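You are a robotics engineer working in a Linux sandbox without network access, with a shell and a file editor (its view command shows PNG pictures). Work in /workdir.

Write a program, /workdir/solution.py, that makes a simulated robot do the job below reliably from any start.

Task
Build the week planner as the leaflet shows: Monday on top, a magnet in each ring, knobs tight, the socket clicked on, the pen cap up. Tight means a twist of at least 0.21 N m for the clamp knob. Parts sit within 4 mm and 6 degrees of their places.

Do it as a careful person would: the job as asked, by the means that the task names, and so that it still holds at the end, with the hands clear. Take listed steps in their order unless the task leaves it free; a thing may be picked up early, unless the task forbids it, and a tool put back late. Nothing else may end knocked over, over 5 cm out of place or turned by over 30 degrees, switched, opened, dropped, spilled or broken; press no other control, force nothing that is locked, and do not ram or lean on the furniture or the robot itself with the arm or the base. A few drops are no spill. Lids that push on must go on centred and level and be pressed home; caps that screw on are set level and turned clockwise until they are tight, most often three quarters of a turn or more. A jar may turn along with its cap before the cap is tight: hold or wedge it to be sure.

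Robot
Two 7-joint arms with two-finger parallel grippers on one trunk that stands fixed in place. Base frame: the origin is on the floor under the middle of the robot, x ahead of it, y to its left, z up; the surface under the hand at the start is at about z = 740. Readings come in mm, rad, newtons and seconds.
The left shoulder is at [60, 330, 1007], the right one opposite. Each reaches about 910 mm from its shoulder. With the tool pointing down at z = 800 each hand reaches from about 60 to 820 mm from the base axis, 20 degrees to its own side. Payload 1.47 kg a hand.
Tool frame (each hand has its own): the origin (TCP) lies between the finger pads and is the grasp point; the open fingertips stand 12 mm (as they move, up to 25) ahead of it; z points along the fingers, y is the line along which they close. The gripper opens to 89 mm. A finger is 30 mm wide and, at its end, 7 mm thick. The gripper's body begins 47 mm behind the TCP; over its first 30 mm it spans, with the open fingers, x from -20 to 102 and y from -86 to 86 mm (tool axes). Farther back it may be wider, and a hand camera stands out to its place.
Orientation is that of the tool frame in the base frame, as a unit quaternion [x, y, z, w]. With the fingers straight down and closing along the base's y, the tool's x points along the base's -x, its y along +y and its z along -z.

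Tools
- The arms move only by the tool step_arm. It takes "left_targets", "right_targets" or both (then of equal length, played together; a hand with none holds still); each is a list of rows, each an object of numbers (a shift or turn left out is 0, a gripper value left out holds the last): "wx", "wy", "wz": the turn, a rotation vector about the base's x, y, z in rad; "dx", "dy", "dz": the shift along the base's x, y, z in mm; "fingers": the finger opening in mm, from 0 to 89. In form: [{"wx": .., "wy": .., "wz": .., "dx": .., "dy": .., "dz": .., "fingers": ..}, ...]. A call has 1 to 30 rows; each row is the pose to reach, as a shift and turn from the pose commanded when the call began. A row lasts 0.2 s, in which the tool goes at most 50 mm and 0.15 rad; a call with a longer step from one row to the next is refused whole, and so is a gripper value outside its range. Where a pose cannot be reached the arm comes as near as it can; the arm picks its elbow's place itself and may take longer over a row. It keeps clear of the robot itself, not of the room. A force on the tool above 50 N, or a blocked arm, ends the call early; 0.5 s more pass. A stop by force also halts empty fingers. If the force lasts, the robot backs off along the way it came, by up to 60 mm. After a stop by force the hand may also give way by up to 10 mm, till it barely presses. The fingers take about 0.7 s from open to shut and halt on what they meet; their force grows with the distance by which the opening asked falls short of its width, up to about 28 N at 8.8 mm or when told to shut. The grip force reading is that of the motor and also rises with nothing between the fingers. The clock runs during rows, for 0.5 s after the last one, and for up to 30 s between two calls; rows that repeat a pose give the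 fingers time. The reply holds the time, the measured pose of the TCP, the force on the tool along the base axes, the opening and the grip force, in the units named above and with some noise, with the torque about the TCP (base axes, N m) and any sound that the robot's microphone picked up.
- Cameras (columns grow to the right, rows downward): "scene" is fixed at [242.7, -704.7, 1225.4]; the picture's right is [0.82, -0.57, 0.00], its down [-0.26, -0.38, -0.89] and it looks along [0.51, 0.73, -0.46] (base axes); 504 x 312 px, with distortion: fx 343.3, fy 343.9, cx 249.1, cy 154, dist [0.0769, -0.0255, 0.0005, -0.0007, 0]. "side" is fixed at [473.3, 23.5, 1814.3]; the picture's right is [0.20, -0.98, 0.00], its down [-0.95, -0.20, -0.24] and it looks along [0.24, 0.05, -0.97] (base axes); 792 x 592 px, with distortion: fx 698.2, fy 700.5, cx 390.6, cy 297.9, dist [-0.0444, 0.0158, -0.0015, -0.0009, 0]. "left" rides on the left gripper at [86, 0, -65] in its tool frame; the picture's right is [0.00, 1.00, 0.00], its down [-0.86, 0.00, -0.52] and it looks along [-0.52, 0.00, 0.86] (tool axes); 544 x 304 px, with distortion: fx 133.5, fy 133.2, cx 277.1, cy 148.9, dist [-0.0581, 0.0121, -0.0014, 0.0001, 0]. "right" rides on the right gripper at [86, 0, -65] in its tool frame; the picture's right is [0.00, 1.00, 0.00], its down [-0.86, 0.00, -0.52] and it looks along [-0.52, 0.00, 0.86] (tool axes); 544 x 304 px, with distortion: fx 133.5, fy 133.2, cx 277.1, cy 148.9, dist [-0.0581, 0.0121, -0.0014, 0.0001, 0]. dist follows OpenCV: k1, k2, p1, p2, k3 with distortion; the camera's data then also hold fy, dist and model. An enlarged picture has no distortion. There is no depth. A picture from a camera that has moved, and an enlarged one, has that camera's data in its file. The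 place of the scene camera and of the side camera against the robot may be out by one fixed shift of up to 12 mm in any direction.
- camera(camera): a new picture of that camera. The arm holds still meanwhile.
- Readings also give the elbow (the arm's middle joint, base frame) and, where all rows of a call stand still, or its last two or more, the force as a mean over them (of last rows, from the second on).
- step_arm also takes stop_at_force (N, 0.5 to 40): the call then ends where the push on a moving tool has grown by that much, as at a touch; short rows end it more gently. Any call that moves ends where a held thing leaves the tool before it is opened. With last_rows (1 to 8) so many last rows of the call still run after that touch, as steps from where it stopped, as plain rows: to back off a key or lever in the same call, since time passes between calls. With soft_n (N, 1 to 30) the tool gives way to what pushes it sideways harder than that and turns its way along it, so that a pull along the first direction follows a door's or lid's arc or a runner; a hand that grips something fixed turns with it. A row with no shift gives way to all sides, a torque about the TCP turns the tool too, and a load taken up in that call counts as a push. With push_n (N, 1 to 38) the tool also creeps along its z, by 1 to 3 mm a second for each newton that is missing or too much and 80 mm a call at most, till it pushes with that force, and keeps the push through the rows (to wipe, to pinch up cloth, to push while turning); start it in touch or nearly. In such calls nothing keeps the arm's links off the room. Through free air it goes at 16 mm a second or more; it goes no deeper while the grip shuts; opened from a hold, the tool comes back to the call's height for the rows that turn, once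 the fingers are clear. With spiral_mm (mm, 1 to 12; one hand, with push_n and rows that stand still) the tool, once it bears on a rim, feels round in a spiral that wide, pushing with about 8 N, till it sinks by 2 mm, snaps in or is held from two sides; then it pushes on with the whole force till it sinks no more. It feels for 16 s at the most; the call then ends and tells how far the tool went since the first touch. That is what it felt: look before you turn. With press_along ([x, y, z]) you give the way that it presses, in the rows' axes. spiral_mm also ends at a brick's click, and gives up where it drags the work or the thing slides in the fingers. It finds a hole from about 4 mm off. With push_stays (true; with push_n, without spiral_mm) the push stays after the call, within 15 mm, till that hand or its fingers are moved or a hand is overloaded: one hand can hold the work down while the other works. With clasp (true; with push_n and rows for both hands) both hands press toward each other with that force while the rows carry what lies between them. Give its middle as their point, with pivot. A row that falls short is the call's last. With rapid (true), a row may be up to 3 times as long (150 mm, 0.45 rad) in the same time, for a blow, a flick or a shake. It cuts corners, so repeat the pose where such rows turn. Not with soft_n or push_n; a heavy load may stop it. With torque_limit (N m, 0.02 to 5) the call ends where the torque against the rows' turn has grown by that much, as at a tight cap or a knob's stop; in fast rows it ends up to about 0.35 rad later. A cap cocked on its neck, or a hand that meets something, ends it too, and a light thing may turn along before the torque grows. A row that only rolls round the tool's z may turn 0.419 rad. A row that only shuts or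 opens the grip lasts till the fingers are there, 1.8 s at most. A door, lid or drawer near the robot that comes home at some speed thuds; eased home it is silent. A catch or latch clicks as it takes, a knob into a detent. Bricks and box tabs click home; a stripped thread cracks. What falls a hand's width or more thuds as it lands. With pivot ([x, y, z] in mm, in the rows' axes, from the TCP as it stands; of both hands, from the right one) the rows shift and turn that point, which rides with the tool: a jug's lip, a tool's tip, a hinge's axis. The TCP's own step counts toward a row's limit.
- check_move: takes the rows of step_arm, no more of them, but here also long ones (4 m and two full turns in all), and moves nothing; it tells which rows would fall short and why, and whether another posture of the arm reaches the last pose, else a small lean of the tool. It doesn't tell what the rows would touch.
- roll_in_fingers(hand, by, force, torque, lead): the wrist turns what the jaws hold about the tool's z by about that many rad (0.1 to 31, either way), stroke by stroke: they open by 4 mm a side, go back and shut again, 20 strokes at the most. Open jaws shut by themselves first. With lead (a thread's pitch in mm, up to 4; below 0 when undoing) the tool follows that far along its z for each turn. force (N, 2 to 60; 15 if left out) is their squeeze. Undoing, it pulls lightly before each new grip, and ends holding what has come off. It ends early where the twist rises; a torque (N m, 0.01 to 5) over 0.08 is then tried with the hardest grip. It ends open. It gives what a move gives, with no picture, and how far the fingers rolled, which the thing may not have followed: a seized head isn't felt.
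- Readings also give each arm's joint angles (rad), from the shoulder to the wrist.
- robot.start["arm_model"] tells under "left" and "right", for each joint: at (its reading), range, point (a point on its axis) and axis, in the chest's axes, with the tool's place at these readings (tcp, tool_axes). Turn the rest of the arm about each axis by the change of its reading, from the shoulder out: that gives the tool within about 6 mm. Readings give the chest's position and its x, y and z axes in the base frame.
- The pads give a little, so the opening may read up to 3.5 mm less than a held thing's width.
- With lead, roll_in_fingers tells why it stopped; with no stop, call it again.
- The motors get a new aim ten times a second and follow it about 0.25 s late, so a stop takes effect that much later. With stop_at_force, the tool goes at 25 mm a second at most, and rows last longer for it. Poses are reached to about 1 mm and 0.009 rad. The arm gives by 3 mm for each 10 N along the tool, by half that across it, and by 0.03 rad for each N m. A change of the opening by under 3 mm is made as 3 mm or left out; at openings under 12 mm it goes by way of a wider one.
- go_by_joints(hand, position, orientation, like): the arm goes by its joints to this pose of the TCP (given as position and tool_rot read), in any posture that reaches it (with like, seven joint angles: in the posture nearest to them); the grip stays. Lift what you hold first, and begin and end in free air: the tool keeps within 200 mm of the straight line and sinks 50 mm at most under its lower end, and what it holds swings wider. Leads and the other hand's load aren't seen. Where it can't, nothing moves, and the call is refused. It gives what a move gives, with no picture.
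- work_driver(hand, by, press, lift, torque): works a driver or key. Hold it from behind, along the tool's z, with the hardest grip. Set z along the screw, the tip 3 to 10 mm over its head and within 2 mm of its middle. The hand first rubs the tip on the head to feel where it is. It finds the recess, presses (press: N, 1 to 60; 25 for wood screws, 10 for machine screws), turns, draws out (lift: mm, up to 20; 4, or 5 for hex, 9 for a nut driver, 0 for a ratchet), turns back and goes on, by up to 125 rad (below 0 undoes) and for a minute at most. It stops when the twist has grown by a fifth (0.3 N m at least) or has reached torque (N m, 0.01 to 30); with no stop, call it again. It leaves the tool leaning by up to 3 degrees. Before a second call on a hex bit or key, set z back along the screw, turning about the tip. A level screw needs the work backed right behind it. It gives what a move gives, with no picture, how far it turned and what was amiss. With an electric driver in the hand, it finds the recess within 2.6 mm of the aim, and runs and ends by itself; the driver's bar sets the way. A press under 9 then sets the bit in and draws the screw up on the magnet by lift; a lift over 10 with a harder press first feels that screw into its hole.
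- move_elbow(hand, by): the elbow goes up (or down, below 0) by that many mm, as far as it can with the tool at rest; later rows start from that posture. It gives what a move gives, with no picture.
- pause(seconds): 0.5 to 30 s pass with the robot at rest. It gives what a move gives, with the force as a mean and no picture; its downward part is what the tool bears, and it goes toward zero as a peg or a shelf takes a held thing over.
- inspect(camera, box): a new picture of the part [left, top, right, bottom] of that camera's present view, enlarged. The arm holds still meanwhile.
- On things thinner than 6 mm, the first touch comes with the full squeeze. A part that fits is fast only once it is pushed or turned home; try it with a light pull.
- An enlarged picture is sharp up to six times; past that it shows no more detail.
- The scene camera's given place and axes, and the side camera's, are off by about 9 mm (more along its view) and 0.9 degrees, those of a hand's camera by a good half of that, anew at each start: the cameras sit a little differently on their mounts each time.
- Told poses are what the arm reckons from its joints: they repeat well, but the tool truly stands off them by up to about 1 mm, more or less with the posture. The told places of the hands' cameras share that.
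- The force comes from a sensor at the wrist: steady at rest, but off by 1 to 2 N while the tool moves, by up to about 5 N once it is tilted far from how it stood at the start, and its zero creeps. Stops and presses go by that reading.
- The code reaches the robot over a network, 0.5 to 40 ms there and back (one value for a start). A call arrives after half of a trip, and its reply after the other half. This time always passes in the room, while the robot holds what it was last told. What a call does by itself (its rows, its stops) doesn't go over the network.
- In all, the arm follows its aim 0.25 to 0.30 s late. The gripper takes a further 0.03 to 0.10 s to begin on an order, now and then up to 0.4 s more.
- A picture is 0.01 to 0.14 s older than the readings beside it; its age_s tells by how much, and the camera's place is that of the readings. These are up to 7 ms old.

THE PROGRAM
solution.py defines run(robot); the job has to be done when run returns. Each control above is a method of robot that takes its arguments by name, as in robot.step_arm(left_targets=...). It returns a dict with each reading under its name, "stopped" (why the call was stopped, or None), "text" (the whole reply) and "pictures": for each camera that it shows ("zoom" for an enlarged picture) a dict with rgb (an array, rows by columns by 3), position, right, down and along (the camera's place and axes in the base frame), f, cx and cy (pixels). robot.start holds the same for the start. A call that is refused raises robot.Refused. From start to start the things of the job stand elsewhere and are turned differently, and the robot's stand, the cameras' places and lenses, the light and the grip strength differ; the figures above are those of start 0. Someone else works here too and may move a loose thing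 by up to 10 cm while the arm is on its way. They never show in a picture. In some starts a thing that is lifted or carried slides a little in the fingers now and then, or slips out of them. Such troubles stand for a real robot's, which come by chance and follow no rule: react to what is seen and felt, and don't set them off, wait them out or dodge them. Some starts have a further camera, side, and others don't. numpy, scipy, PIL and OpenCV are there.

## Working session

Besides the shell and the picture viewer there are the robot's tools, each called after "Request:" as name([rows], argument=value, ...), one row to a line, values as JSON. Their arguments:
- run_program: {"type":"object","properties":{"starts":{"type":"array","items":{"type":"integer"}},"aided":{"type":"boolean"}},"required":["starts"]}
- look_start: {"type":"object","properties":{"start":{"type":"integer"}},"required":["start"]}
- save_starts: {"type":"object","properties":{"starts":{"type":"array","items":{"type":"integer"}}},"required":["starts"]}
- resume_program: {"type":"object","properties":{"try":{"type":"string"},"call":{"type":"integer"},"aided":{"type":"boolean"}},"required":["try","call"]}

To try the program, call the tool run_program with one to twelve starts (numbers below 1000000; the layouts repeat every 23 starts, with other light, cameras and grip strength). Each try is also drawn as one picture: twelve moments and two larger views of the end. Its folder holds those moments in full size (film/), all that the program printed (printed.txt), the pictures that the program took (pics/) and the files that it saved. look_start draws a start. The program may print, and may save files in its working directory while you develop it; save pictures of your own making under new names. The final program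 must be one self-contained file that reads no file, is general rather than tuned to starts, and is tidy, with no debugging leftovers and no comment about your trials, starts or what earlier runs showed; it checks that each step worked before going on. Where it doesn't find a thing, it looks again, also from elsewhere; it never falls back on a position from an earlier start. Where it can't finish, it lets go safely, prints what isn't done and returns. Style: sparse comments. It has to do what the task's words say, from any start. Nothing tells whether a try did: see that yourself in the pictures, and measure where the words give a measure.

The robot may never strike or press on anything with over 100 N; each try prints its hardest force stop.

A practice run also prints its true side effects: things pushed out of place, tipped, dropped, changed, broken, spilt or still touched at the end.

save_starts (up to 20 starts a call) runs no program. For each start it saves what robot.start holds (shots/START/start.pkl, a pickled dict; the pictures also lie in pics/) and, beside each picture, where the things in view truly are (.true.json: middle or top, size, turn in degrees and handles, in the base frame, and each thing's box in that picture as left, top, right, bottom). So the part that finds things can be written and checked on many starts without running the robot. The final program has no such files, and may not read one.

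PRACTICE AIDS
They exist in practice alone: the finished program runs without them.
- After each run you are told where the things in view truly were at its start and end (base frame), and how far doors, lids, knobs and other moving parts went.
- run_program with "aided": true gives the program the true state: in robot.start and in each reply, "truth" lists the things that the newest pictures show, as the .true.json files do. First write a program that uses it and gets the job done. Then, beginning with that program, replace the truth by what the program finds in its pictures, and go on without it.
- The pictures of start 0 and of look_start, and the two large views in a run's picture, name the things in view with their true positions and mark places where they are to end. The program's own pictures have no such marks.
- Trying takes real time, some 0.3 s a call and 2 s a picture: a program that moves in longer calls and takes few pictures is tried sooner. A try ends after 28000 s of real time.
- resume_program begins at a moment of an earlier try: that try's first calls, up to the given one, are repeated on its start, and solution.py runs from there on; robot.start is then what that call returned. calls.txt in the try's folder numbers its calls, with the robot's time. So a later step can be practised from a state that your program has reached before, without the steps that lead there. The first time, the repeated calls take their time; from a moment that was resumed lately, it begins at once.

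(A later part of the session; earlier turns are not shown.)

```bash
cd /workdir && cat src/c_vision.py src/d_kit.py
```

```text
# ---------------------------------------------------------------- pictures

# Hue and its tolerance in degrees, then the ranges of saturation and of brightness against the table's.
COLOURS = {
    'red': (0, 14, 0.45, 2, 0.35, 3), 'orange': (29, 10, 0.38, 2, 0.6, 3), 'yellow': (53, 9, 0.36, 2, 0.6, 3),
    'green': (113, 22, 0.235, 0.65, 0.7, 3), 'teal': (176, 13, 0.40, 2, 0.3, 3), 'blue': (208, 14, 0.22, 0.75, 0.8, 3),
    'navy': (220, 20, 0.19, 0.8, 0.12, 1.1), 'purple': (274, 18, 0.35, 2, 0.35, 3), 'pink': (341, 14, 0.18, 0.55, 0.6, 3),
    'wood': (38, 24, 0.08, 0.32, 0.5, 1.8), 'table': (123, 38, 0.05, 0.26, 0.3, 1.9),
    'dark': (None, 0, -1, 0.3, -1, 0.92), 'light': (None, 0, -1, 0.15, 0.8, 9), 'grey': (None, 0, -1, 0.3, -1, 9),
}
TABLE_COLOUR = np.array([0.87, 1.0, 0.88])


def colour_match(image, colour, shade=1.0):
    image = image.astype(np.float32)
    hue, saturation, value = np.moveaxis(cv2.cvtColor(image, cv2.COLOR_RGB2HSV), -1, 0)
    centre, tolerance, pale, vivid, dim, bright = COLOURS[colour]
    if centre is None:
        slack = (0.022 + 0.016 * value - image[..., 1] + np.maximum(image[..., 0], image[..., 2])) / 0.025
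    else:
        slack = (tolerance - np.abs((hue - centre + 180) % 360 - 180)) / 6
    slack = np.min([slack, (vivid - saturation) / 0.05, (saturation - pale) / 0.05,
                    (value - dim * shade) / 0.12, (bright - value) / 0.12], 0)
    return np.clip(slack + 0.5, 0, 1).astype(np.float32)


class View:
    """An undistorted picture, with the camera's pose and the boxes that stand in its way."""

    def __init__(self, picture, pose, white):
        self.rgb, self.pose, self.white, self.blockers = picture['rgb'], pose, white, Boxes.join([])
        self.f, self.centre = picture['f'], np.array([picture['cx'], picture['cy']])
        self.size = np.array(self.rgb.shape[1::-1])
        self.image = cv2.GaussianBlur(self.rgb.astype(np.float32), (0, 0), 0.6)
        self.tones, self.shade = {}, 1.0

    @property
    def eye(self):
        return self.pose[:3, 3]

    def project(self, points):
        local = (points - self.eye) @ self.pose[:3, :3]
        return local[..., :2] / np.maximum(local[..., 2:], 1e-3) * self.f + self.centre

    def rays(self, pixels):
        flat = (np.asarray(pixels, float) - self.centre) / self.f
        return np.concatenate([flat, np.ones_like(flat[..., :1])], -1) @ self.pose[:3, :3].T

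    def on_level(self, pixels, z):
        rays = self.rays(pixels)
        return self.eye + rays * (z - self.eye[2]) / np.minimum(rays[..., 2:], -1e-3)

    def inside(self, pixels, border=3):
        return np.all((pixels >= border) & (pixels < self.size - border), -1)

    def sees(self, points):
        return self.inside(self.project(points)) & ~self.blockers.hide(points, self.eye, 0.3)

    def clear_at(self, z, edge=0.0):
        """A mask of the pixels through which this level is in sight, against the table beyond its edge."""
        pixels = np.stack(np.meshgrid(*(np.arange(2, size, 4) for size in self.size)), -1)
        clear = self.sees(self.on_level(pixels.reshape(-1, 2), z)).reshape(pixels.shape[:2])
        clear &= self.on_level(pixels, TABLE)[..., 0] > edge
        return cv2.resize(clear.astype(np.float32), tuple(self.size.tolist()))

    def block(self, boxes):
        self.blockers = boxes.only(boxes.distances(self.eye[None])[:, 0] > 25)
        return self

    def values(self, image, points):
        return sample(image, self.project(points)[None])[0]

    def tone(self, colour):
        """How well each pixel matches the named colour, from 0 to 1."""
        if colour not in self.tones:
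            self.tones[colour] = colour_match(self.image / self.white, colour, self.shade)
        return self.tones[colour]


def sample(image, pixels):
    pixels = pixels.astype(np.float32)
    return cv2.remap(image, pixels[..., 0], pixels[..., 1], cv2.INTER_LINEAR, borderMode=cv2.BORDER_REPLICATE)


class Trace:
    """The edges that a view should show of a shape, and the edges that it does show across them."""

    def __init__(self, shape, T, view, colour, axes, pivot, sigma, reach=None):
        eye = placed(inverse(T), view.eye)
        sight = unit(eye - shape.points)
        a, b = np.sum(sight * shape.n1, 1), np.sum(sight * shape.n2, 1)
        outline = (a > 0) != (b > 0)
        points = placed(T, shape.points)
        index = np.nonzero(np.where(shape.smooth, outline, np.maximum(a, b) > 0.03))[0]
        index = index[view.sees(points[index])]
        index = index[~hidden(shape.points[index], eye, shape.solids, -0.25)]
        index = index[::1 + len(index) // 600]
        self.count = len(index)
        if not self.count:
            return
        points, R = points[index], T[:3, :3]
        self.pixels = pixels = view.project(points)
        along = view.project(points + 0.1 * shape.tangents[index] @ R.T) - pixels
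        self.weight = np.minimum(np.linalg.norm(along, axis=1) * 10 * shape.spacing / 2.5, 1)
        along = unit(along)
        across = np.c_[-along[:, 1], along[:, 0]]
        outward = view.project(points + 0.1 * (shape.n1 + shape.n2)[index] @ R.T) - pixels
        across *= np.where(np.sum(outward * across, 1) < 0, -1, 1)[:, None]
        motions = [np.broadcast_to(axis, points.shape) for axis in axes.T]
        motions += [np.cross(axis, points - pivot) * np.pi / 180 for axis in axes.T]
        rates = [np.sum((view.project(points + 0.01 * m) - pixels) * across, 1) * 100 for m in motions]
        self.rates = np.stack(rates + [outline[index] * view.f / ((points - view.eye) @ view.pose[:3, 2])], 1)
        if reach is None:
            reach = np.clip(3 * np.percentile(np.linalg.norm(self.rates * sigma, axis=1), 90), 4, 60)
        self.reach = reach = int(np.ceil(reach))
        steps = np.arange(-reach - 1, reach + 1.1, 0.5)
        grid = pixels[:, None] + steps[:, None] * across[:, None]
        profile = sum(sample(view.image, grid + k * along[:, None]) for k in (-1.5, 0, 1.5)) / 3
        faint = 0.03 * np.linalg.norm(profile[:, 2:-2], axis=2) + 2.5
        slope = np.linalg.norm(profile[:, 2:] - profile[:, :-2], axis=2)
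        left, middle, right = slope[:, :-2], slope[:, 1:-1], slope[:, 2:]
        self.offsets = steps[2:-2] + 0.25 * (left - right) / np.minimum(left - 2 * middle + right, -1e-6)
        self.peaks = ((middle >= left) & (middle > right)) * middle ** 2 / (middle ** 2 + faint ** 2)
        if colour:
            grid, doubt = grid[:, 2:-2], 0.25 if colour == 'light' else 0.5
            inner, outer = (sample(view.tone(colour), grid + k * across[:, None]) for k in (-2, 2))
            self.peaks *= np.where(outline[index, None], (0.15 + 0.85 * inner) * (1 - doubt * outer),
                                   0.15 + 0.55 * np.maximum(inner, outer))

    def votes(self, moves, slack):
        spread = maximum_filter1d(self.peaks, 1 + 4 * int(slack), axis=1)
        spread = cv2.blur(spread, (1 + 2 * int(slack), 1)) * (self.weight * self.stake)[:, None]
        column = np.clip(np.rint((moves @ self.rates.T + self.reach) * 2), 0, 4 * self.reach).astype(int)
        return spread[np.arange(self.count), column].sum(1)

    def match(self, move, slack):
        error = self.offsets - (self.rates @ move)[:, None]
        strength = self.peaks / (1 + (error / slack) ** 2) ** 2
        rows, best = np.arange(self.count), strength.argmax(1)
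        return self.offsets[rows, best], strength[rows, best] * self.weight


class Fit:
    """The pose near a guess at which a shape's edges lie on the edges in the views.

    shots pairs the shape with each view. sigma tells how far the guess may be out: along the axes in mm,
    then about them in degrees. A seventh unknown lets the whole outline look a little fat or thin.
    """

    def __init__(self, shots, guess, sigma, colour=None, axes=np.eye(3), pivot=None):
        self.sigma = sigma = np.maximum(np.r_[sigma, 0.2], 1e-3)
        self.pose, self.score, self.count, self.spread = guess, 0.0, 0, sigma
        pivot = placed(guess, shots[0][0].middle) if pivot is None else pivot
        total = np.zeros(7)
        for reach, slacks in ((None, (2, 1.5, 1)), (5, (2, 1, 0.7)), (3, (0.7, 0.5, 0.5))):
            traces = [Trace(shape, self.pose, view, colour, axes, pivot, sigma, reach) for shape, view in shots]
            self.traces = traces = [trace for trace in traces if trace.count]
            self.count = sum(trace.weight.sum() for trace in traces)
            if self.count < 4:
                self.score = 0.0
                return
            self.share_out()
            starts = self.search() if reach is None else [np.zeros(7)]
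            move = max((self.descend(start, total, slacks) for start in starts), key=lambda r: r[0])[1]
            self.pose = shifted(turned(self.pose, turn(axes @ np.radians(move[3:6])), pivot), axes @ move[:3])
            pivot, total = pivot + axes @ move[:3], np.r_[(total + move)[:6], 0]
        self.score = sum(trace.match(move, 1.5)[1] @ trace.stake for trace in traces) / self.count

    def share_out(self):
        """Gives more say to edges that alone fix a direction, such as the ends of a long part."""
        H = np.diag(self.sigma ** -2.0) + sum(t.rates.T @ (t.rates * t.weight[:, None]) for t in self.traces)
        levers = [np.sum(t.rates @ np.linalg.inv(H) * t.rates, 1) for t in self.traces]
        mean = sum(lever @ t.weight for lever, t in zip(levers, self.traces)) / self.count
        for lever, trace in zip(levers, self.traces):
            trace.stake = 0.5 + 0.5 * lever / mean

    def search(self):
        random = np.random.default_rng(0)
        moves = np.vstack([np.zeros(7), random.normal(size=(1500, 7)) * self.sigma * 1.2])
        slack = max(1, max(trace.reach for trace in self.traces) // 10)
        for scale in (0.3, 0.12, 0):
            votes = sum(trace.votes(moves, slack) for trace in self.traces) / self.count
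            best = moves[np.argsort(0.003 * np.sum((moves / self.sigma) ** 2, 1) - votes)[:12]]
            moves = np.vstack([best, np.repeat(best, 50, 0) + random.normal(size=(600, 7)) * self.sigma * scale])
            slack = max(1, slack // 2)
        return np.vstack([best[:3], np.zeros(7)])

    def descend(self, move, total, slacks):
        for slack in np.repeat(slacks, 2):
            H, g, support = np.diag(self.sigma ** -2.0), -total / self.sigma ** 2, 0
            for trace in self.traces:
                offsets, weights = trace.match(move, slack)
                H = H + 2 * trace.rates.T @ (trace.rates * weights[:, None])
                g = g + 2 * trace.rates.T @ (weights * offsets)
                support += weights @ trace.stake
            move = np.linalg.solve(H, g)
        self.spread = np.sqrt(np.diag(np.linalg.inv(H)))
        return support / self.count - 0.003 * np.sum(((total + move) / self.sigma) ** 2), move


# ---------------------------------------------------------------- the kit

DAYS = {'Friday': 'orange', 'Thursday': 'pink', 'Wednesday': 'blue', 'Tuesday': 'green', 'Monday': 'yellow'}
RIDGE_Y, RIDGE_TOP, PLATE_TOP, HOLE_X, STUD_X = 20.0, 40.0, 16.0, 115.0, 119.5
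POST_FOOT, POST_BODY, POST_LENGTH, STRIP_HEIGHT = 6.0, 187.0, 221.0, 30.0
RAIL_TOP, POCKET_FLOOR, SOCKET_TOP, PEN_FLOOR, RACK_FLOOR = 213.0, 8.0, 64.0, 27.0, 4.0
POCKET, SOCKET_STUD = (-59.6, -30.7), (112.0, -35.0)


class Hold:
    """A way to pinch a part: the tool's pose in the part's frame, and the width between the pads.

    A loose part may also be met with the tool leaning, as the closing fingers then turn it into line.
    """

    def __init__(self, tool, width, cost, leans=()):
        self.tool, self.width, self.cost, self.leans = tool, width, cost, leans

    def fits(self, opening):
        return opening > max(self.width - 4.5, 2)


class Kind:
    """What a sort of part looks like, how it can lie on the table and how it can be held."""

    def __init__(self, shape, colour, ups, round_=False, rolls=2, symmetry=1, shiny=False, cradle=0.0):
        self.shape, self.colour, self.round, self.shiny = shape.done(), colour, round_, shiny
        self.holds, self.marks, self.ups, self.cradle = [], [], [unit(np.array(up, float)) for up in ups], cradle
        self.long = long = Z if round_ else np.eye(3)[np.argmax(shape.high - shape.low)]
        self.slender = (shape.high - shape.low) @ long > 5 * np.median(shape.high - shape.low)
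        across = X if long[2] else Z
        self.lookalikes = [turned(np.eye(4), about(across, flip) @ about(long, roll), shape.middle)
                           for roll in np.arange(0, 360, 360 / rolls) for flip in (0, 180)]
        self.spins = [frame(R=about(Z, angle)) for angle in np.arange(0, 360, 360 / (24 if round_ else symmetry))]
        cloud = np.random.default_rng(0).uniform(shape.low, shape.high, (400, 3))
        self.inner = cloud[np.any([(cloud @ n.T < d - 1).all(1) for n, d in shape.solids], 0)][:80]

    def pinch(self, axis, width, points, toward, spread, depths, cost=0.0, leans=()):
        """Adds holds that close along the axis, the fingers pointing within spread degrees of toward."""
        opened = gripper_boxes(min(width + 7, 89))
        for angle, sign, (k, depth) in itertools.product(range(-spread, min(spread + 1, 180), 15), (1, -1),
                                                         enumerate(depths)):
            z = about(axis, angle) @ toward
            R = np.c_[np.cross(sign * axis, z), sign * axis, z]
            for point in np.array(points, float):
                tool = frame(point + z * (depth - fingertip(width)), R)
                if opened.at(tool).clearance(self.shape.boxes) > 0.4:
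                    askew = abs((angle + 45) % 90 - 45) / 90
                    lever = np.linalg.norm(point - self.shape.middle) / 70
                    leaning = [turned(tool, about(self.long, s * lean), point) for lean in leans for s in (1, -1)]
                    self.holds.append(Hold(tool, width, cost + 0.5 * k + askew + lever ** 2, leaning))
        return self

    def mark(self, x, y, z, normal, look, expected=1.0):
        """Adds a patch that tells lookalike poses apart: it has a colour, bears print or is darker than what is above it."""
        points = np.random.default_rng(0).uniform(*np.transpose([x, y, z]), (60, 3))
        self.marks.append((points[points[:, 0].argsort()], normal, look, expected))
        return self

    def resting(self, up, x=0.0, y=0.0, yaw=0.0):
        """The pose on the table with this side up and, at yaw 0, the longest side along x."""
        along = np.eye(3)[np.argmax((self.shape.high - self.shape.low) * (np.abs(up) < 0.5))]
        side = unit(np.cross(up, Z if self.round and abs(up[2]) < 0.5 else along))
        R = about(Z, yaw) @ np.array([np.cross(side, up), side, up])
        middle = R @ self.shape.middle
        return frame((x - middle[0], y - middle[1], TABLE - np.min(self.shape.corners @ up)), R)

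    def settled(self, T):
        """The nearest pose in which the part lies on the bare table."""
        side, step = (self.ups[-1], 15) if self.round else (Y, 90)
        up = T[:3, :3] @ max([Z, -Z] + [about(Z, angle) @ side for angle in range(0, 360, step)], key=T[2, :3].dot)
        T = turned(T, Rotation.align_vectors([Z], [up])[0].as_matrix(), placed(T, self.shape.middle))
        return shifted(T, (TABLE - placed(T, self.shape.corners)[:, 2].min()) * Z)

    def outlined(self, T, views, edge, random):
        """A pose near T at which the part covers as much of its colour in the views, and as little else, as may be."""
        cloud, centre, R = self.inner - self.shape.middle, placed(T, self.shape.middle), T[:3, :3]
        cloud = np.vstack([cloud, random.choice(self.shape.points, 50) - self.shape.middle])
        worths = [(view.tone(self.colour) - 0.55) * view.clear_at(centre[2], edge) for view in views]
        reach = np.r_[12 + 40 * self.long, 0.15 + self.long] if np.ptp(cloud @ self.long) > 100 else np.repeat([14, 1.2], 3)
        best = np.zeros((1, 6))
        for scale in np.geomspace(1, 0.02, 12):
            moves = np.vstack([best, random.choice(best, 500) + random.normal(size=(500, 6)) * reach * scale])
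            turns = Rotation.from_rotvec(-moves[:, 3:]).as_matrix()
            points = (cloud @ turns + moves[:, None, :3]) @ R.T + centre
            cover = 0
            for view, worth in zip(views, worths):
                pixels = view.project(points)
                spread = (pixels - pixels.mean(1, keepdims=True)) / view.f
                area = np.sqrt(np.linalg.det(spread.transpose(0, 2, 1) @ spread))
                cover = cover + area * np.mean(sample(worth, pixels) * view.inside(pixels), 1)
            best = moves[np.argsort(np.maximum(TABLE - 3 - points[..., 2].min(1), 0) - cover)[:25]]
        return turned(shifted(T, R @ best[0, :3]), turn(R @ best[0, 3:]), centre + R @ best[0, :3])

    def mismatch(self, T, views):
        """How badly the marks in sight agree with this pose, and how many of them are in sight."""
        errors = []
        for (points, normal, look, expected), view in itertools.product(self.marks, views):
            points = placed(T, points)
            sight = unit(view.eye - points[0])
            if self.round:
                points = points + self.shape.high[0] * unit(sight - T[:3, 2] * (sight @ T[:3, 2]))
            seen = view.sees(points)
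            if seen.mean() > 0.7 and (normal is None or sight @ T[:3, :3] @ normal > 0.45):
                light, above = (view.values(view.image, points[seen] + rise * T[:3, 2]).sum(1) for rise in (0, 6))
                if look == 'print':
                    value = np.clip((np.abs(np.diff(light)).mean() / (light.mean() + 20) - 0.04) / 0.08, 0, 1)
                elif look == 'darker':
                    value = np.mean(light < 0.75 * above)
                else:
                    value = view.values(view.tone(look), points[seen]).mean()
                errors.append(abs(value - expected))
        return np.mean(errors) if errors else 0.3, len(errors)

    def slid(self, T, view):
        """The pose, shifted along a long part's length, at which its colour ends where the part does."""
        low, high = np.sort(self.shape.hulls[0] @ self.long)[[0, -1]]
        section = self.inner - np.outer(self.inner @ self.long, self.long)
        depth = np.outer(np.linspace(0, 14, len(section)), self.long)
        within = np.vstack([section + low * self.long + depth, section + high * self.long - depth])
        beyond = np.vstack([section + low * self.long - depth, section + high * self.long + depth])

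        def contrast(shift):
            pose = T @ frame(shift * self.long)
            bare = beyond[~hidden(beyond, placed(inverse(pose), view.eye), self.shape.solids[:1], 0)]
            tones = [(view.values(view.tone(self.colour), p) - 0.5) @ view.sees(p) if len(p) else 0
                     for p in (placed(pose, within), placed(pose, bare))]
            return tones[0] - tones[1] - 0.15 * abs(shift) - 12 * (shift != 0)

        return T @ frame(max(range(-100, 101, 2), key=contrast) * self.long)

    def fill(self, T, views):
        """The share of the part's outline that has its colour."""
        points = placed(T, self.inner)
        tones = np.concatenate([view.values(view.tone(self.colour), points)[view.sees(points)] for view in views])
        return tones.mean() if len(tones) > 5 else 0.0


def base_kind():
    shape = Shape(3).box((-135, 135), (-60, 1), (1.9, 15)).box((-135, 135), (39, 60), (1.9, 15))
    shape.box((-135, 135), (1, 39), (1.9, 39.2)).cone((7, 7), (15, 23.4), SOCKET_STUD, (False, True))
    for x in (-HOLE_X, HOLE_X):
        shape.loop(rectangle((x - 11.2, x + 11.2), (RIDGE_Y - 11.2, RIDGE_Y + 11.2), 38.2), Z)
    shape.loop(rectangle((POCKET[0] - 36.6, POCKET[0] + 36.6), (POCKET[1] - 17.6, POCKET[1] + 17.6), 15), Z)
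    kind = Kind(shape, 'dark', [Z], rolls=1)
    kind.lookalikes = [np.eye(4), frame(R=about(Z, 180))]
    shape.corners[shape.corners[:, 2] < 2, 2] = 0
    (left, front), (right, back) = np.add(POCKET, [(-36.6, -17.6), (36.6, 17.6)])
    plate = [[(-135, 135), y, (1.9, 16)] for y in ((-60, front), (back, 60))]
    plate += [[x, (front, back), (1.9, z)] for x, z in (((-135, left), 16), ((left, right), POCKET_FLOOR), ((right, 135), 16))]
    shape.boxes = Boxes.join([Boxes.spanning(plate), shape.boxes.only([2, 3])])
    return kind.pinch(Y, 38, [(x, RIDGE_Y, 28) for x in (-30, 0, 30)], -Z, 45, (7, 3, -1))


def post_kind():
    shape = Shape().box((-10.9, 10.9), (-10.9, 10.9), (0, POST_BODY))
    shape.cone((3.7, 3.7), (POST_BODY, POST_LENGTH - 0.4), (HOLE_X - STUD_X, 0), (False, True))
    for y in (-3.7, 3.7):
        shape.line((10.9, y, 0), (10.9, y, POST_BODY), X, X)
        for z, normal in ((0, -Z), (POST_BODY, Z)):
            shape.line((10.9, y, z), (2.5, y, z), normal, normal)
    kind = Kind(shape, 'light', [Y], rolls=4, shiny=True)
    kind.mark((-5.5, -3.5), (-1, 1), (194, 215), None, 'grey')
    kind.mark((3, 7), (-1, 1), (196, 215), None, 'grey', 0).mark((-7, 7), (-7, 7), (5, 25), None, 'grey')
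    for axis in (X, Y):
        kind.pinch(axis, 22, [(0, 0, z) for z in (85, 110, 135)], np.cross(axis, Z), 180, (7, 2))
        kind.pinch(axis, 22, [(0, 0, 170)], -Z, 30, (6,))
    return kind


def strip_kind(colour):
    kind = Kind(Shape(3).box((-111.6, 111.6), (-3, 3), (0.3, 29.6)), colour, [Z, Y])
    for x, normal in itertools.product((-1, 1), (-Y, Y)):
        kind.mark(sorted((97 * x, 78 * x)), 3 * normal[[1, 1]], (9, 21), normal, 'print', x < 0 and normal[1] < 0)
    kind.pinch(Y, 6, [(x, 0, 24) for x in range(-90, 91, 15)], -Z, 30, (8, 3), 0, (15, 30))
    kind.pinch(Y, 6, [(x, 0, 6) for x in range(-90, 91, 30)], Z, 30, (6,), 1.0, (15, 30))
    for face in (Y, -Y):
        kind.pinch(Z, 30, [(x, 0, 15) for x in (-100, -85, -60, -35, 35, 60, 85, 100)], face, 0, (1.4,), 1.0)
    return kind


def rail_kind():
    shape = Shape(3).box((-135, 135), (-10.9, 10.9), (0.3, 19.6))
    for x, (z, normal) in itertools.product((-STUD_X, STUD_X), ((0.3, -Z), (19.6, Z))):
        shape.loop(circle(6.1, z, (x, 0), 16), normal)
    kind = Kind(shape, 'navy', [Z], rolls=4, symmetry=2)
    for side in (-1, 1):
        kind.mark((-70, 70), (11 * side,) * 2, (6, 14), side * Y, 'print')
        kind.mark((-70, 70), (-4, 4), (10 + 10 * side,) * 2, side * Z, 'print', 0)
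    points = [(x, 0, 10) for x in (-60, -30, 0, 30, 60)]
    return kind.pinch(Y, 22, points, -Z, 45, (6, 1, -4)).pinch(Z, 20, points, Y, 180, (7,), 1.5)


def knob_kind():
    shape = Shape(1.5).cone((14.2, 15), (0, 0.8), rims=(True, False)).cone((15, 15), (0.8, 13.2), rims=(False, False))
    shape.cone((15, 14.2), (13.2, 14), rims=(False, True)).loop(circle(5.1, 14), Z).loop(circle(5.1, 0), -Z)
    return Kind(shape, 'dark', [Z, X], True, 1).pinch(Y, 30, [(0, 0, 7)], -Z, 180, (4, -2, -6))


def magnet_kind():
    shape = Shape(1.5).cone((11, 11), (0, 3.4))
    for radii, heights in (((11, 6.9), (3.4, 6)), ((6.9, 6.9), (6, 16.7)), ((6.9, 8), (16.7, 18.6))):
        shape.cone(radii, heights, rims=(False, False))
    shape.cone((8, 8), (18.6, 22.6), rims=(False, True))
    kind = Kind(shape, 'red', [Z, (1, 0, -0.16)], True, 1).pinch(Y, 16, [(0, 0, 20)], -Z, 105, (11, 7, 4))
    return kind.pinch(Y, 22, [(0, 0, 2)], Z, 60, (6,), 2.0)


def eraser_kind():
    shape = Shape().box((-35, 35), (-16.7, 16.7), (0.3, 4)).box((-35, 35), (-16.7, 16.7), (4, 25.5))
    kind = Kind(shape, 'light', [Z, Y], symmetry=2)
    for side in (-1, 1):
        kind.mark((-28, 28), (16.7 * side,) * 2, (1.5, 3), side * Y, 'darker')
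        kind.mark((35 * side,) * 2, (-12, 12), (1.5, 3), side * X, 'darker')
    kind.pinch(X, 70, [(0, 0, 17)], -Z, 180, (8, 3, -3))
    return kind.pinch(Y, 33, [(0, 0, 15)], -Z, 180, (9, 3, -3)).pinch(Z, 26, [(0, 0, 13)], Y, 180, (9, 3))


def socket_kind():
    shape = Shape(1.5).cone((12.9, 12.9), (0.2, 47.8)).loop(circle(8.7, 47.8), Z).loop(circle(7, 0.2), -Z)
    return Kind(shape, 'teal', [Z, X], True, 1).pinch(Y, 26, [(0, 0, 34)], -Z, 180, (10, 5))


def pen_kind():
    shape = Shape().cone((7.75, 7.75), (0.5, 133.3)).cone((7.75, 7.75), (94, 100))
    kind = Kind(shape, 'purple', [X], True, 1, cradle=1.5).mark((-2, 2), (-2, 2), (96, 98), None, 'purple', 0)
    return kind.pinch(Y, 16, [(0, 0, z) for z in (67, 82)], -Z, 180, (4, 1))
```

```bash
cd /workdir && cat src/e_motion.py src/f_survey.py
```

```text
def effort(q, other):
    return 0.7 * np.linalg.norm((q - other) * JOINT_WEIGHTS, axis=-1)


def joint_line(q, other, step=0.035):
    return np.linspace(q, other, 2 + int(np.sum(np.abs(other - q) * JOINT_WEIGHTS) / step))


class Part:
    """A thing with a shape, lying loose or riding on a hand or on another part."""

    def __init__(self, name, kind):
        self.name, self.kind, self.shape = name, kind, kind.shape
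        self.carrier = self.offset = self.hold = self.looks = None

    @property
    def pose(self):
        if self.carrier is None:
            return self.offset
        return None if self.carrier.pose is None else self.carrier.pose @ self.offset

    @property
    def centre(self):
        return placed(self.pose, self.shape.middle)

    @property
    def boxes(self):
        return self.shape.boxes.at(self.pose)

    def put(self, T, carrier=None):
        self.carrier, self.offset = carrier, T if carrier is None else inverse(carrier.pose) @ T

    def regrip(self, T):
        """Notes that the part sits otherwise in the fingers."""
        self.put(T, self.carrier)
        self.hold = Hold(inverse(self.offset), self.hold.width, 0)

    def check_held(self):
        if not self.hold.fits(self.carrier.width):
            self.put(None)
            raise Trouble(f'the {self.name} has slipped out')

    def is_at(self, T, slack):
        if self.pose is None:
            return False
        points = self.shape.corners * (Z if self.kind.round else 1)
        return min(np.abs(placed(self.pose, points) - placed(T @ spin, points)).max() for spin in self.kind.spins) < slack

    def rides(self, carrier):
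        return self.carrier is carrier or isinstance(self.carrier, Part) and self.carrier.rides(carrier)


class Room:
    """The robot's latest readings and everything known to stand around it."""

    def __init__(self, robot):
        self.robot, self.readings = robot, dict(robot.start)
        self.parts, self.snaps, self.random = [], 0, np.random.default_rng(0)
        self.fixtures = {'table': Boxes.spanning([(470, 1500), (-900, 900), (TABLE - 60, TABLE)]),
                         'trunk': Boxes.spanning([(-120, 130), (-210, 210), (300, 1150)]),
                         'leaflet': Boxes.spanning([(820, 1200), (-400, 400), (TABLE, TABLE + 320)]),
                         'rack': Boxes.spanning([(490, 950), (-600, 600), (TABLE, TABLE + 50)])}
        self.arms = self.left, self.right = Arm(self, 'left'), Arm(self, 'right')

    def call(self, control, **arguments):
        try:
            reply = getattr(self.robot, control)(**arguments)
        except self.robot.Refused as refusal:
            raise Trouble(f'{control} was refused: {refusal}')
        self.readings.update(reply)
        self.snaps += any(line.startswith('heard') and 'snap' in line for line in reply['text'].splitlines())
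        return reply

    def boxes(self, skip=()):
        return Boxes.join(part.boxes for part in self.parts if part.pose is not None and part not in skip)


class Arm:
    def __init__(self, room, hand):
        start = room.robot.start
        self.room, self.hand, self.side = room, hand, 1 if hand == 'left' else -1
        self.chain = Chain(start['arm_model'][hand], frame(start['chest position'], np.transpose(start['chest axes'])))
        self.lens = lens = start['pictures'][hand]
        axes = Rotation.from_matrix(np.c_[lens['right'], lens['down'], lens['along']]).as_matrix()
        self.mount = inverse(self.pose) @ frame(lens['position'], axes)
        self.white, self.aim = np.ones(3), self.pose

    def reading(self, name):
        return np.array(self.room.readings[f'{self.hand}_{name}'], float)

    @property
    def pose(self):
        return frame(self.reading('position'), Rotation.from_quat(self.reading('tool_rot')).as_matrix())

    @property
    def joints(self):
        return self.reading('joint angles')

    @property
    def width(self):
        return float(np.clip(self.reading('grip_width'), 0, 89))

    @property
    def wrench(self):
        return np.array([self.reading('wrist_force'), self.reading('ft_torque')])

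    @property
    def other(self):
        return self.room.right if self is self.room.left else self.room.left

    @property
    def load(self):
        return [part for part in self.room.parts if part.rides(self)]

    def hand_boxes(self, opening=None):
        """The gripper and what it holds, in the tool frame."""
        held = [part.shape.boxes.at(inverse(self.pose) @ part.pose) for part in self.load]
        return Boxes.join([gripper_boxes(self.width if opening is None else opening)] + held)

    def body(self):
        centres, radii = self.chain.spheres(self.chain.forward(self.joints)[3])
        links = Boxes(centres[0], np.tile(np.eye(3), (len(radii), 1, 1)), np.outer(radii, [0.9] * 3))
        return Boxes.join([links, gripper_boxes(self.width).at(self.pose)])

    def obstacles(self, skip=()):
        return Boxes.join([*self.room.fixtures.values(), self.room.boxes(self.load + list(skip)), self.other.body()])

    def link_room(self, q, obstacles):
        centres, radii = self.chain.spheres(self.chain.forward(q)[3])
        return (obstacles.distances(centres.reshape(-1, 3)).min(0).reshape(len(centres), -1) - radii)[:, 1:].min(1)

    def postures(self, poses, obstacles, count=40):
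        """Postures at the first pose from which the tool can run on through the others, and their costs."""
        q = self.chain.postures(poses[0])
        if not len(q):
            return q, np.zeros(0)
        order = np.argsort(self.chain.discomfort(q))[:1 + len(q) * 3 // 4]
        way = [T for A, B in zip(poses, poses[1:]) for T in between(A, B, 35)]
        trail, good = self.chain.follow(q[order[::1 + len(order) // count]], poses[:1] + way)
        flat, shape = trail.reshape(-1, 7), trail.shape[:2]
        good &= self.link_room(flat, obstacles).reshape(shape).min(1) > 8
        good &= self.chain.agility(flat).reshape(shape).min(1) > (0.045 if way else 0)
        return trail[good, 0], self.chain.discomfort(flat).reshape(shape).max(1)[good]

    def path_check(self, goal):
        """A test of whether a close row of postures keeps the arm clear on its way to the goal."""
        obstacles, hand, ends = self.obstacles(), self.hand_boxes(), self.chain.forward([self.joints, goal])[0]
        slack = [min(hand.at(T).clearance(obstacles), MARGIN) - 4 for T in ends]
        ceiling = max(ends[:, 2, 3].max() + 80, TABLE + 380)
        edge = min(ends[:, 0, 3].min() - 30, 420 if self.load else 300)

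        def clear(q):
            poses = self.chain.forward(q)[0]
            at = poses[:, :3, 3]
            if at[:, 2].max() > ceiling or at[:, 0].min() < edge or self.link_room(q, obstacles).min() < 5:
                return False
            need = np.min([s + 0.2 * np.linalg.norm(at - T[:3, 3], axis=1) for s, T in zip(slack, ends)], 0)
            return all(hand.at(poses[i]).clearance(obstacles) >= min(need[i], MARGIN)
                       for i in np.argsort(np.arange(len(q)) % 7))

        return clear

    def low_route(self, goal):
        """A path on which the joints turn evenly while the load keeps low and off the table's edge, in case it slips."""
        start, clear, random = self.joints, self.path_check(goal), self.room.random
        A, B = np.c_[self.chain.forward([start, goal])[0][:, :3, 3], [0, 1]]
        tracks = []
        for stray in np.linspace(0, 1, 300):
            stops = A + (B - A) * np.sort(random.uniform(size=(2, 3)), 0)[:, [0, 0, 1, 2]]
            stops[:, :3] += stray * random.uniform((-130, -130, 0), (130, 130, 260), (2, 3))
            tracks.append(np.vstack([A, stops, B]))

        def exposure(track):
            harm = track[:, 2] - TABLE + 2 * np.maximum(570 - track[:, 0], 0) + 10 * np.maximum(515 - track[:, 0], 0)
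            return (harm[1:] + harm[:-1]) @ np.linalg.norm(np.diff(track, axis=0), axis=1)

        paces = np.r_[[1 / 20] * 3, len(joint_line(start, goal))]
        for track in sorted(tracks, key=exposure):
            track = np.vstack([np.linspace(a, b, 2 + int(np.linalg.norm((b - a) * paces))) for a, b in zip(track, track[1:])])
            q = self.chain.nudged(start + track[:, 3:] * (goal - start), track[:, :3])
            if self.chain.margins(q[1:]).min() > 0 and np.abs(np.diff(q, axis=0)).max() < 0.15 and clear(q):
                return q
        return None

    def route(self, goal):
        """Postures to pass by straight lines in joint space, found by growing a tree of moves from either end."""
        start, clear, random = self.joints, self.path_check(goal), self.room.random
        if clear(joint_line(start, goal)):
            return [start, goal]
        ends, trees = self.chain.forward([start, goal])[0], [[[start]], [[goal]]]
        for attempt in range(400):
            mine, theirs = trees[attempt % 2], trees[1 - attempt % 2]
            aim = start + (goal - start) * random.uniform(size=7) + random.normal(size=7) * (0.15 + attempt / 600)
            if attempt < 60:
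                end, across = ends[attempt % 2], (ends[1 - attempt % 2] - ends[attempt % 2])[:3, 3]
                offset = random.normal(size=3) * 30 + Z * (40 + 12 * (attempt % 20))
                offset += attempt // 20 * random.uniform(0, 0.6) * across
                aim = self.chain.follow(mine[0], between(end, shifted(end, offset), 60))[0][0, -1]
            aim = np.clip(aim, *self.chain.limits.T)
            branch = min(mine, key=lambda path: effort(path[-1], aim))
            if not clear(joint_line(branch[-1], aim)):
                continue
            mine.append(branch + [aim])
            for other in sorted(theirs, key=lambda path: effort(path[-1], aim))[:3]:
                if clear(joint_line(aim, other[-1])):
                    path, stops = (mine[-1] + other[::-1])[::-1 if attempt % 2 else 1], [0]
                    while stops[-1] < len(path) - 1:
                        stops.append(next(j for j in range(len(path) - 1, stops[-1], -1)
                                          if j == stops[-1] + 1 or clear(joint_line(path[stops[-1]], path[j]))))
                    return [path[i] for i in stops]
        return None

    def travel(self, T, *arguments, **options):
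        if not self.reach(T, *arguments, **options):
            raise Trouble(f'the {self.hand} arm has no way to {T[:3, 3].round()}')

    def reach(self, T, then=(), like=None, opening=None, avoid=()):
        """Goes to T through free air, in a posture fit for the straight moves that follow; tells whether it could."""
        if self.hand_boxes().at(T).clearance(self.obstacles()) < 0:
            return False
        goals, costs = self.postures([T, *then], Boxes.join([self.obstacles(), *avoid]))
        goals = goals[np.argsort(costs + effort(goals, self.joints if like is None else like))]
        routes, move = ((self.low_route, self.route), self.glide) if self.load else ((self.route,), self.swing)
        for route, goal in itertools.product(routes, goals[::1 + len(goals) // 4]):
            path = route(goal)
            if path is not None and move(path, T):
                self.rows([T], opening)
                return True
        return False

    def swing(self, path, T):
        """Runs through the postures in hops; tells whether the robot took them all."""
        hops = [q for a, b in zip(path, path[1:])
                for q in np.linspace(a, b, 2 + int(np.max(np.abs(b - a) * JOINT_WEIGHTS) / 0.8))[1:]]
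        return all(map(self.hop, hops, [*self.chain.forward(hops)[0][:-1], T]))

    def glide(self, path, T):
        """Carries a load gently: the tool follows the path in rows, and hops only set the posture right."""
        way = np.vstack([joint_line(a, b, 0.01) for a, b in zip(path, path[1:])])
        poses = self.chain.forward(way)[0]
        paces = np.cumsum([0] + [max(np.divide(gap(A, B), (34, 6))) for A, B in zip(poses, poses[1:])])
        marks = np.searchsorted(paces, np.linspace(0, paces[-1], 2 + int(paces[-1]))[1:-1])
        way, poses = np.vstack([way[marks], path[-1]]), [*poses[marks], T]
        obstacles = self.obstacles()
        while poses:
            trail = self.chain.follow([self.joints], poses[:30])[0][0]
            near = np.max(np.abs(trail - way[:30]) * JOINT_WEIGHTS, 1) < 0.25
            safe = (self.chain.agility(trail) > 0.07) & (self.chain.margins(trail) > 0) & (self.link_room(trail, obstacles) > 5)
            count = int(np.cumprod(near & safe).sum())
            if count and self.rows(poses[:count]):
                raise Trouble(f'the {self.hand} arm was stopped on its way')
            count = count or min(2, len(poses))
            if not self.hop(way[count - 1], poses[count - 1]):
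                return False
            way, poses = way[count:], poses[count:]
        return True

    def hop(self, q, T):
        try:
            reply = self.room.call('go_by_joints', hand=self.hand, position=T[:3, 3].tolist(), like=q.tolist(),
                                   orientation=Rotation.from_matrix(T[:3, :3]).as_quat().tolist())
        except Trouble:
            return False
        self.aim = self.pose if reply['stopped'] else T
        if reply['stopped']:
            raise Trouble(f'the {self.hand} arm was stopped on its way')
        return True

    def rows(self, poses, opening=None, **options):
        rows = []
        for T in poses:
            values = np.r_[T[:3, 3] - self.aim[:3, 3], turn_vector(T[:3, :3] @ self.aim[:3, :3].T)].round(5)
            rows.append(dict(zip(('dx', 'dy', 'dz', 'wx', 'wy', 'wz'), values.tolist())))
            if opening is not None:
                rows[-1]['fingers'] = float(opening)
        stopped = self.room.call('step_arm', **{f'{self.hand}_targets': rows}, **options)['stopped']
        self.aim = self.pose if stopped else poses[-1]
        return stopped

    def line(self, T, step=25.0, **options):
        """Moves straight to T; tells why it stopped short, if it did."""
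        while True:
            poses = between(self.aim, T, step)
            stopped = self.rows(poses[:30], **options)
            if stopped or len(poses) <= 30:
                return stopped

    def shift(self, offset, step=25.0, **options):
        return self.line(shifted(self.aim, offset), step, **options)

    def slide(self, T, normal, step):
        """Moves toward T without leaving the plane across this normal."""
        offset = (T - self.aim)[:3, 3]
        return self.shift(offset - (offset @ normal) * normal, step, stop_at_force=10)

    def weigh(self):
        """The force and torque on the wrist at rest."""
        self.rows([self.aim])
        return self.wrench

    def creep(self, way, force, steps, rest):
        """Takes small steps along the way till they meet this force; tells whether they did."""
        for _ in range(steps):
            self.shift(0.8 * way)
            if (rest - self.wrench[0]) @ way > force:
                return True
        return False

    def grip(self, opening):
        self.rows([self.aim] * 2, opening)

    def picture(self, points=None, least=91):
        """An enlarged picture of the region round the points; without points, of the whole view."""
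        camera, lens = self.pose @ self.mount, self.lens
        size = np.array(lens['rgb'].shape[1::-1], float)
        low, high = np.zeros(2), size
        if points is not None:
            local = placed(inverse(camera), points)
            flat = local[:, :2] / np.maximum(local[:, 2:], 10)
            r2 = np.minimum(np.sum(flat ** 2, 1, keepdims=True), 5)
            pixels = flat * (1 + lens['dist'][0] * r2 + lens['dist'][1] * r2 ** 2) * lens['f'] + [lens['cx'], lens['cy']]
            low, high = np.clip(pixels.min(0), 0, size), np.clip(pixels.max(0), 0, size)
            span = size * np.clip(np.max((high - low + 8) / size), least / size[0], 1)
            low = np.clip((low + high - span) / 2, 0, size - span)
            high = low + span
        picture = self.room.call('inspect', camera=self.hand, box=np.r_[low, high].tolist())['pictures']['zoom']
        return View(picture, camera, self.white).block(Boxes.join([gripper_boxes(self.width).at(self.pose), self.other.body()]))

    def calibrate(self):
        """Finds how the camera really sits from pictures of the hand's own fingers over bare table."""
        shots = []
        for opening in (22, 55, 89):
            self.grip(opening)
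            corners = [(x, y, 10) for x in (-35, 22) for y in (-64, 64)]
            shots.append((finger_outline(self.width), self.picture(placed(self.pose, corners))))
        for sigma in ((4, 4, 7, 0.6, 0.6, 0.6), (1, 1, 1.5, 0.4, 0.4, 0.4)):
            for _, view in shots:
                view.pose, view.blockers = self.mount, Boxes.join([])
            fit = Fit(shots, np.eye(4), sigma, axes=self.mount[:3, :3], pivot=self.mount[:3, 3])
            self.mount = inverse(fit.pose) @ self.mount
        return fit.score

    def sees_from(self, T, points, screens):
        """The share of the points that the camera would see with the tool at T."""
        camera = T @ self.mount
        local = placed(inverse(camera), points)
        within = np.all(np.abs(local[:, :2]) < local[:, 2:] * [1.5, 1.0], 1)
        return np.mean(within & ~Boxes.join([screens, gripper_boxes(89).at(T).only(np.arange(13))]).hide(points, camera[:3, 3], 0))


# ---------------------------------------------------------------- finding things

class Map:
    """Views laid out as seen from straight above."""
    CELL = 2.0
    XS, YS = np.arange(420, 1160, CELL), np.arange(-720, 720, CELL)

    def __init__(self, views):
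        self.views, self.masks = views, [view.clear_at(TABLE + 45) for view in views]

    def tone(self, colour, z=TABLE):
        points = np.stack(np.broadcast_arrays(self.XS[:, None], self.YS, z), -1)
        total, weights = 0, 1e-9
        for view, mask in zip(self.views, self.masks):
            pixels, sight = view.project(points), view.eye - points
            weight = sample(mask, pixels) * view.inside(pixels) * view.f ** 2 * (sight[..., 2] / np.sum(sight ** 2, 2)) ** 4
            weight = weight * 1e6
            total, weights = total + weight * sample(view.tone(colour), pixels), weights + weight
        return (total / weights).astype(np.float32)

    def where(self, cells):
        """From columns and rows to x and y."""
        return np.asarray(cells, float)[..., ::-1] * self.CELL + [self.XS[0], self.YS[0]]

    def largest(self, mask):
        """The places of the cells in the mask's largest patch."""
        count, labels, stats, _ = cv2.connectedComponentsWithStats(mask.astype(np.uint8))
        cells = np.argwhere(labels == 1 + stats[1:, cv2.CC_STAT_AREA].argmax()) if count > 1 else np.zeros((0, 2))
        return self.where(cells[:, ::-1])

    def table_edge(self):
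        band = self.tone('table')[:, np.abs(self.YS) < 450] > 0.5
        return float(np.median(self.XS[band.argmax(0)][band.any(0)]))

    def leaflet(self):
        """The boxes that the leaflet stands in, leaning back from its front edge."""
        cells = self.largest((self.tone('light') > 0.5) & (self.XS[:, None] > 790) & (np.abs(self.YS) < 560))
        if len(cells) < 1000:
            return Boxes.join([])
        front = cells[np.unique(cells[:, 1], return_index=True)[1]]
        lines = [np.polyfit(*pair.T[::-1], 1) for pair in map(np.array, itertools.combinations(front[::9], 2))]
        edge = max((front[np.abs(np.polyval(line, front[:, 1]) - front[:, 0]) < 3] for line in lines
                    if abs(line[0]) < 0.6), key=len)
        (_, a), (_, b), line = edge[0], edge[-1], np.polyfit(edge[:, 1], edge[:, 0], 1)
        T = frame((np.polyval(line, (a + b) / 2), (a + b) / 2, TABLE), about(Z, -np.degrees(np.arctan(line[0]))))
        half = (b - a) / T[0, 0] / 2 + 8
        return Boxes.spanning([[(0.3 * z - 6, 300), (-half, half), (z, z + 80)] for z in range(0, 320, 80)]).at(T)

    def rack(self, edge):
        """The boxes round the low wooden rack that the strips stand in: its floor, and a comb to the left and right."""
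        wood = ((self.tone('wood', TABLE + 4) > 0.5) & (self.XS[:, None] > edge + 10)).astype(np.uint8)
        wood = cv2.morphologyEx(wood, cv2.MORPH_OPEN, np.ones((3, 3)))
        cells = self.largest(cv2.morphologyEx(wood, cv2.MORPH_CLOSE, np.ones((15, 15))))
        if len(cells) < 500:
            return Boxes.join([])
        (x, y), (length, width), yaw = cv2.minAreaRect(cells.astype(np.float32))
        if abs(np.sin(np.radians(yaw))) > 0.7:
            length, width, yaw = width, length, yaw - 90
        a, b = length / 2 + 3, width / 2 + 3
        limits = [[(-a, a), span, (0, top)] for span, top in (((-b, b), RACK_FLOOR), ((-b, 20 - b), 14), ((b - 20, b), 14))]
        return Boxes.spanning(limits).at(frame((x, y, TABLE), about(Z, yaw)))

    def guesses(self, kind, up, allowed, count):
        """Poses, with their merits, at which a part with this side up would cover a patch of its colour."""
        corners = placed(kind.resting(up), kind.shape.corners)
        length, width = np.ptp(corners[:, :2], axis=0) / 2
        top = corners[:, 2].max() if width < 40 else TABLE + PLATE_TOP
        tone = self.tone(kind.colour, top) * allowed
        column, row, columns, rows = cv2.boundingRect(cv2.medianBlur((tone > 0.4).astype(np.uint8), 3))
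        if not rows:
            return []
        tone, disc = tone[row:row + rows, column:column + columns], kind.round and abs(up[2]) > 0.5
        steps = np.arange(-(np.hypot(length, width) + 8) // self.CELL, 0) * self.CELL
        x, y = np.meshgrid(*[np.r_[steps, 0, -steps[::-1]]] * 2, indexing='ij')
        best, yaws = np.zeros_like(tone), np.zeros_like(tone)
        for yaw in [0] if disc else np.arange(-90, 90, np.clip(25 * width / length, 2.5, 10) if width < 40 else 4):
            u, v, _ = np.tensordot(about(Z, -yaw), [x, y, 0 * x], 1)
            outside = np.hypot(x, y) - width if disc else np.maximum(np.abs(u) - length, np.abs(v) - width)
            inner, rim = outside < 0, (outside > 1.5) & (outside < 7)
            kernel = (inner / inner.sum() - 0.7 * rim / rim.sum()).astype(np.float32)
            match = cv2.filter2D(tone, -1, kernel, borderType=cv2.BORDER_CONSTANT)
            yaws[match > best], best = yaw, np.maximum(best, match)
        found = []
        while len(found) < count and best.max() > 0.22:
            i, j = np.unravel_index(best.argmax(), best.shape)
            found.append((best[i, j], kind.resting(up, *self.where((j + column, i + row)), yaws[i, j])))
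            cv2.ellipse(best, (int(j), int(i)), (int(width / 2 + 4), int(length / 2)), -float(yaws[i, j]), 0, 360, 0, -1)
        return found


class Sighting:
    """A part's pose as fitted to the views, and how well they bear it out."""

    def __init__(self, kind, guess, views, sigma, axes=np.eye(3), pivot=None):
        self.kind, self.views, self.frame = kind, views, (axes, pivot)
        self.mirrors = kind.shiny and placed(guess, kind.shape.middle)[2] > TABLE + 53
        self.fit = Fit([(kind.shape, view) for view in views], guess, sigma, not self.mirrors and kind.colour, axes, pivot)
        self.pose, self.quality, self.mismatch, self.marks = self.fit.pose, self.fit.score, 0.3, 0
        if not self.mirrors:
            self.quality *= min(1.0, 0.25 + 1.25 * kind.fill(self.pose, views))
            self.mismatch, self.marks = kind.mismatch(self.pose, views)

    def or_slid(self, sigma):
        """Tries a long part shifted along its length to where its colour ends."""
        pose = self.kind.slid(self.pose, self.views[0]) if self.kind.slender and not self.mirrors else self.pose
        other = Sighting(self.kind, pose, self.views, sigma, *self.frame) if gap(pose, self.pose)[0] > 3 else self
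        return other if other.quality > self.quality + 0.1 else self

    @property
    def merit(self):
        return self.quality - 0.6 * self.mismatch

    def best_lookalike(self, sigma, bias=0.04):
        """Tries the part turned over and round; the present pose stays unless another is clearly better."""
        others = [Sighting(self.kind, self.pose @ flip, self.views, sigma) for flip in self.kind.lookalikes[1:]]
        return max([self] + others, key=lambda sighting: sighting.merit + bias * (sighting is self))


def fallen_sighting(kind, guess, views, edge, random):
    """The best sighting of a part that lies anyhow near the guess; of equals, one on the bare table."""
    level, wide = (3, 3, 1, 0.3, 0.3, 3), (3, 3, 3, 4, 4, 4)
    poses = [guess] + [kind.outlined(guess @ flip, views, edge, random) for flip in kind.lookalikes[:2] * 2]
    poses += [T @ kind.lookalikes[1] for T in poses if kind.round]
    lying, leaning = (max((Sighting(kind, T, views, sigma) for T in guesses), key=lambda sighting: sighting.quality)
                      for guesses, sigma in ((map(kind.settled, poses), level), (poses, wide)))
    lying, leaning = Sighting(kind, lying.pose, views, level), Sighting(kind, leaning.pose, views, wide)
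    return (leaning if leaning.quality > lying.quality + 0.06 else lying).best_lookalike(np.divide(level, 2))
```

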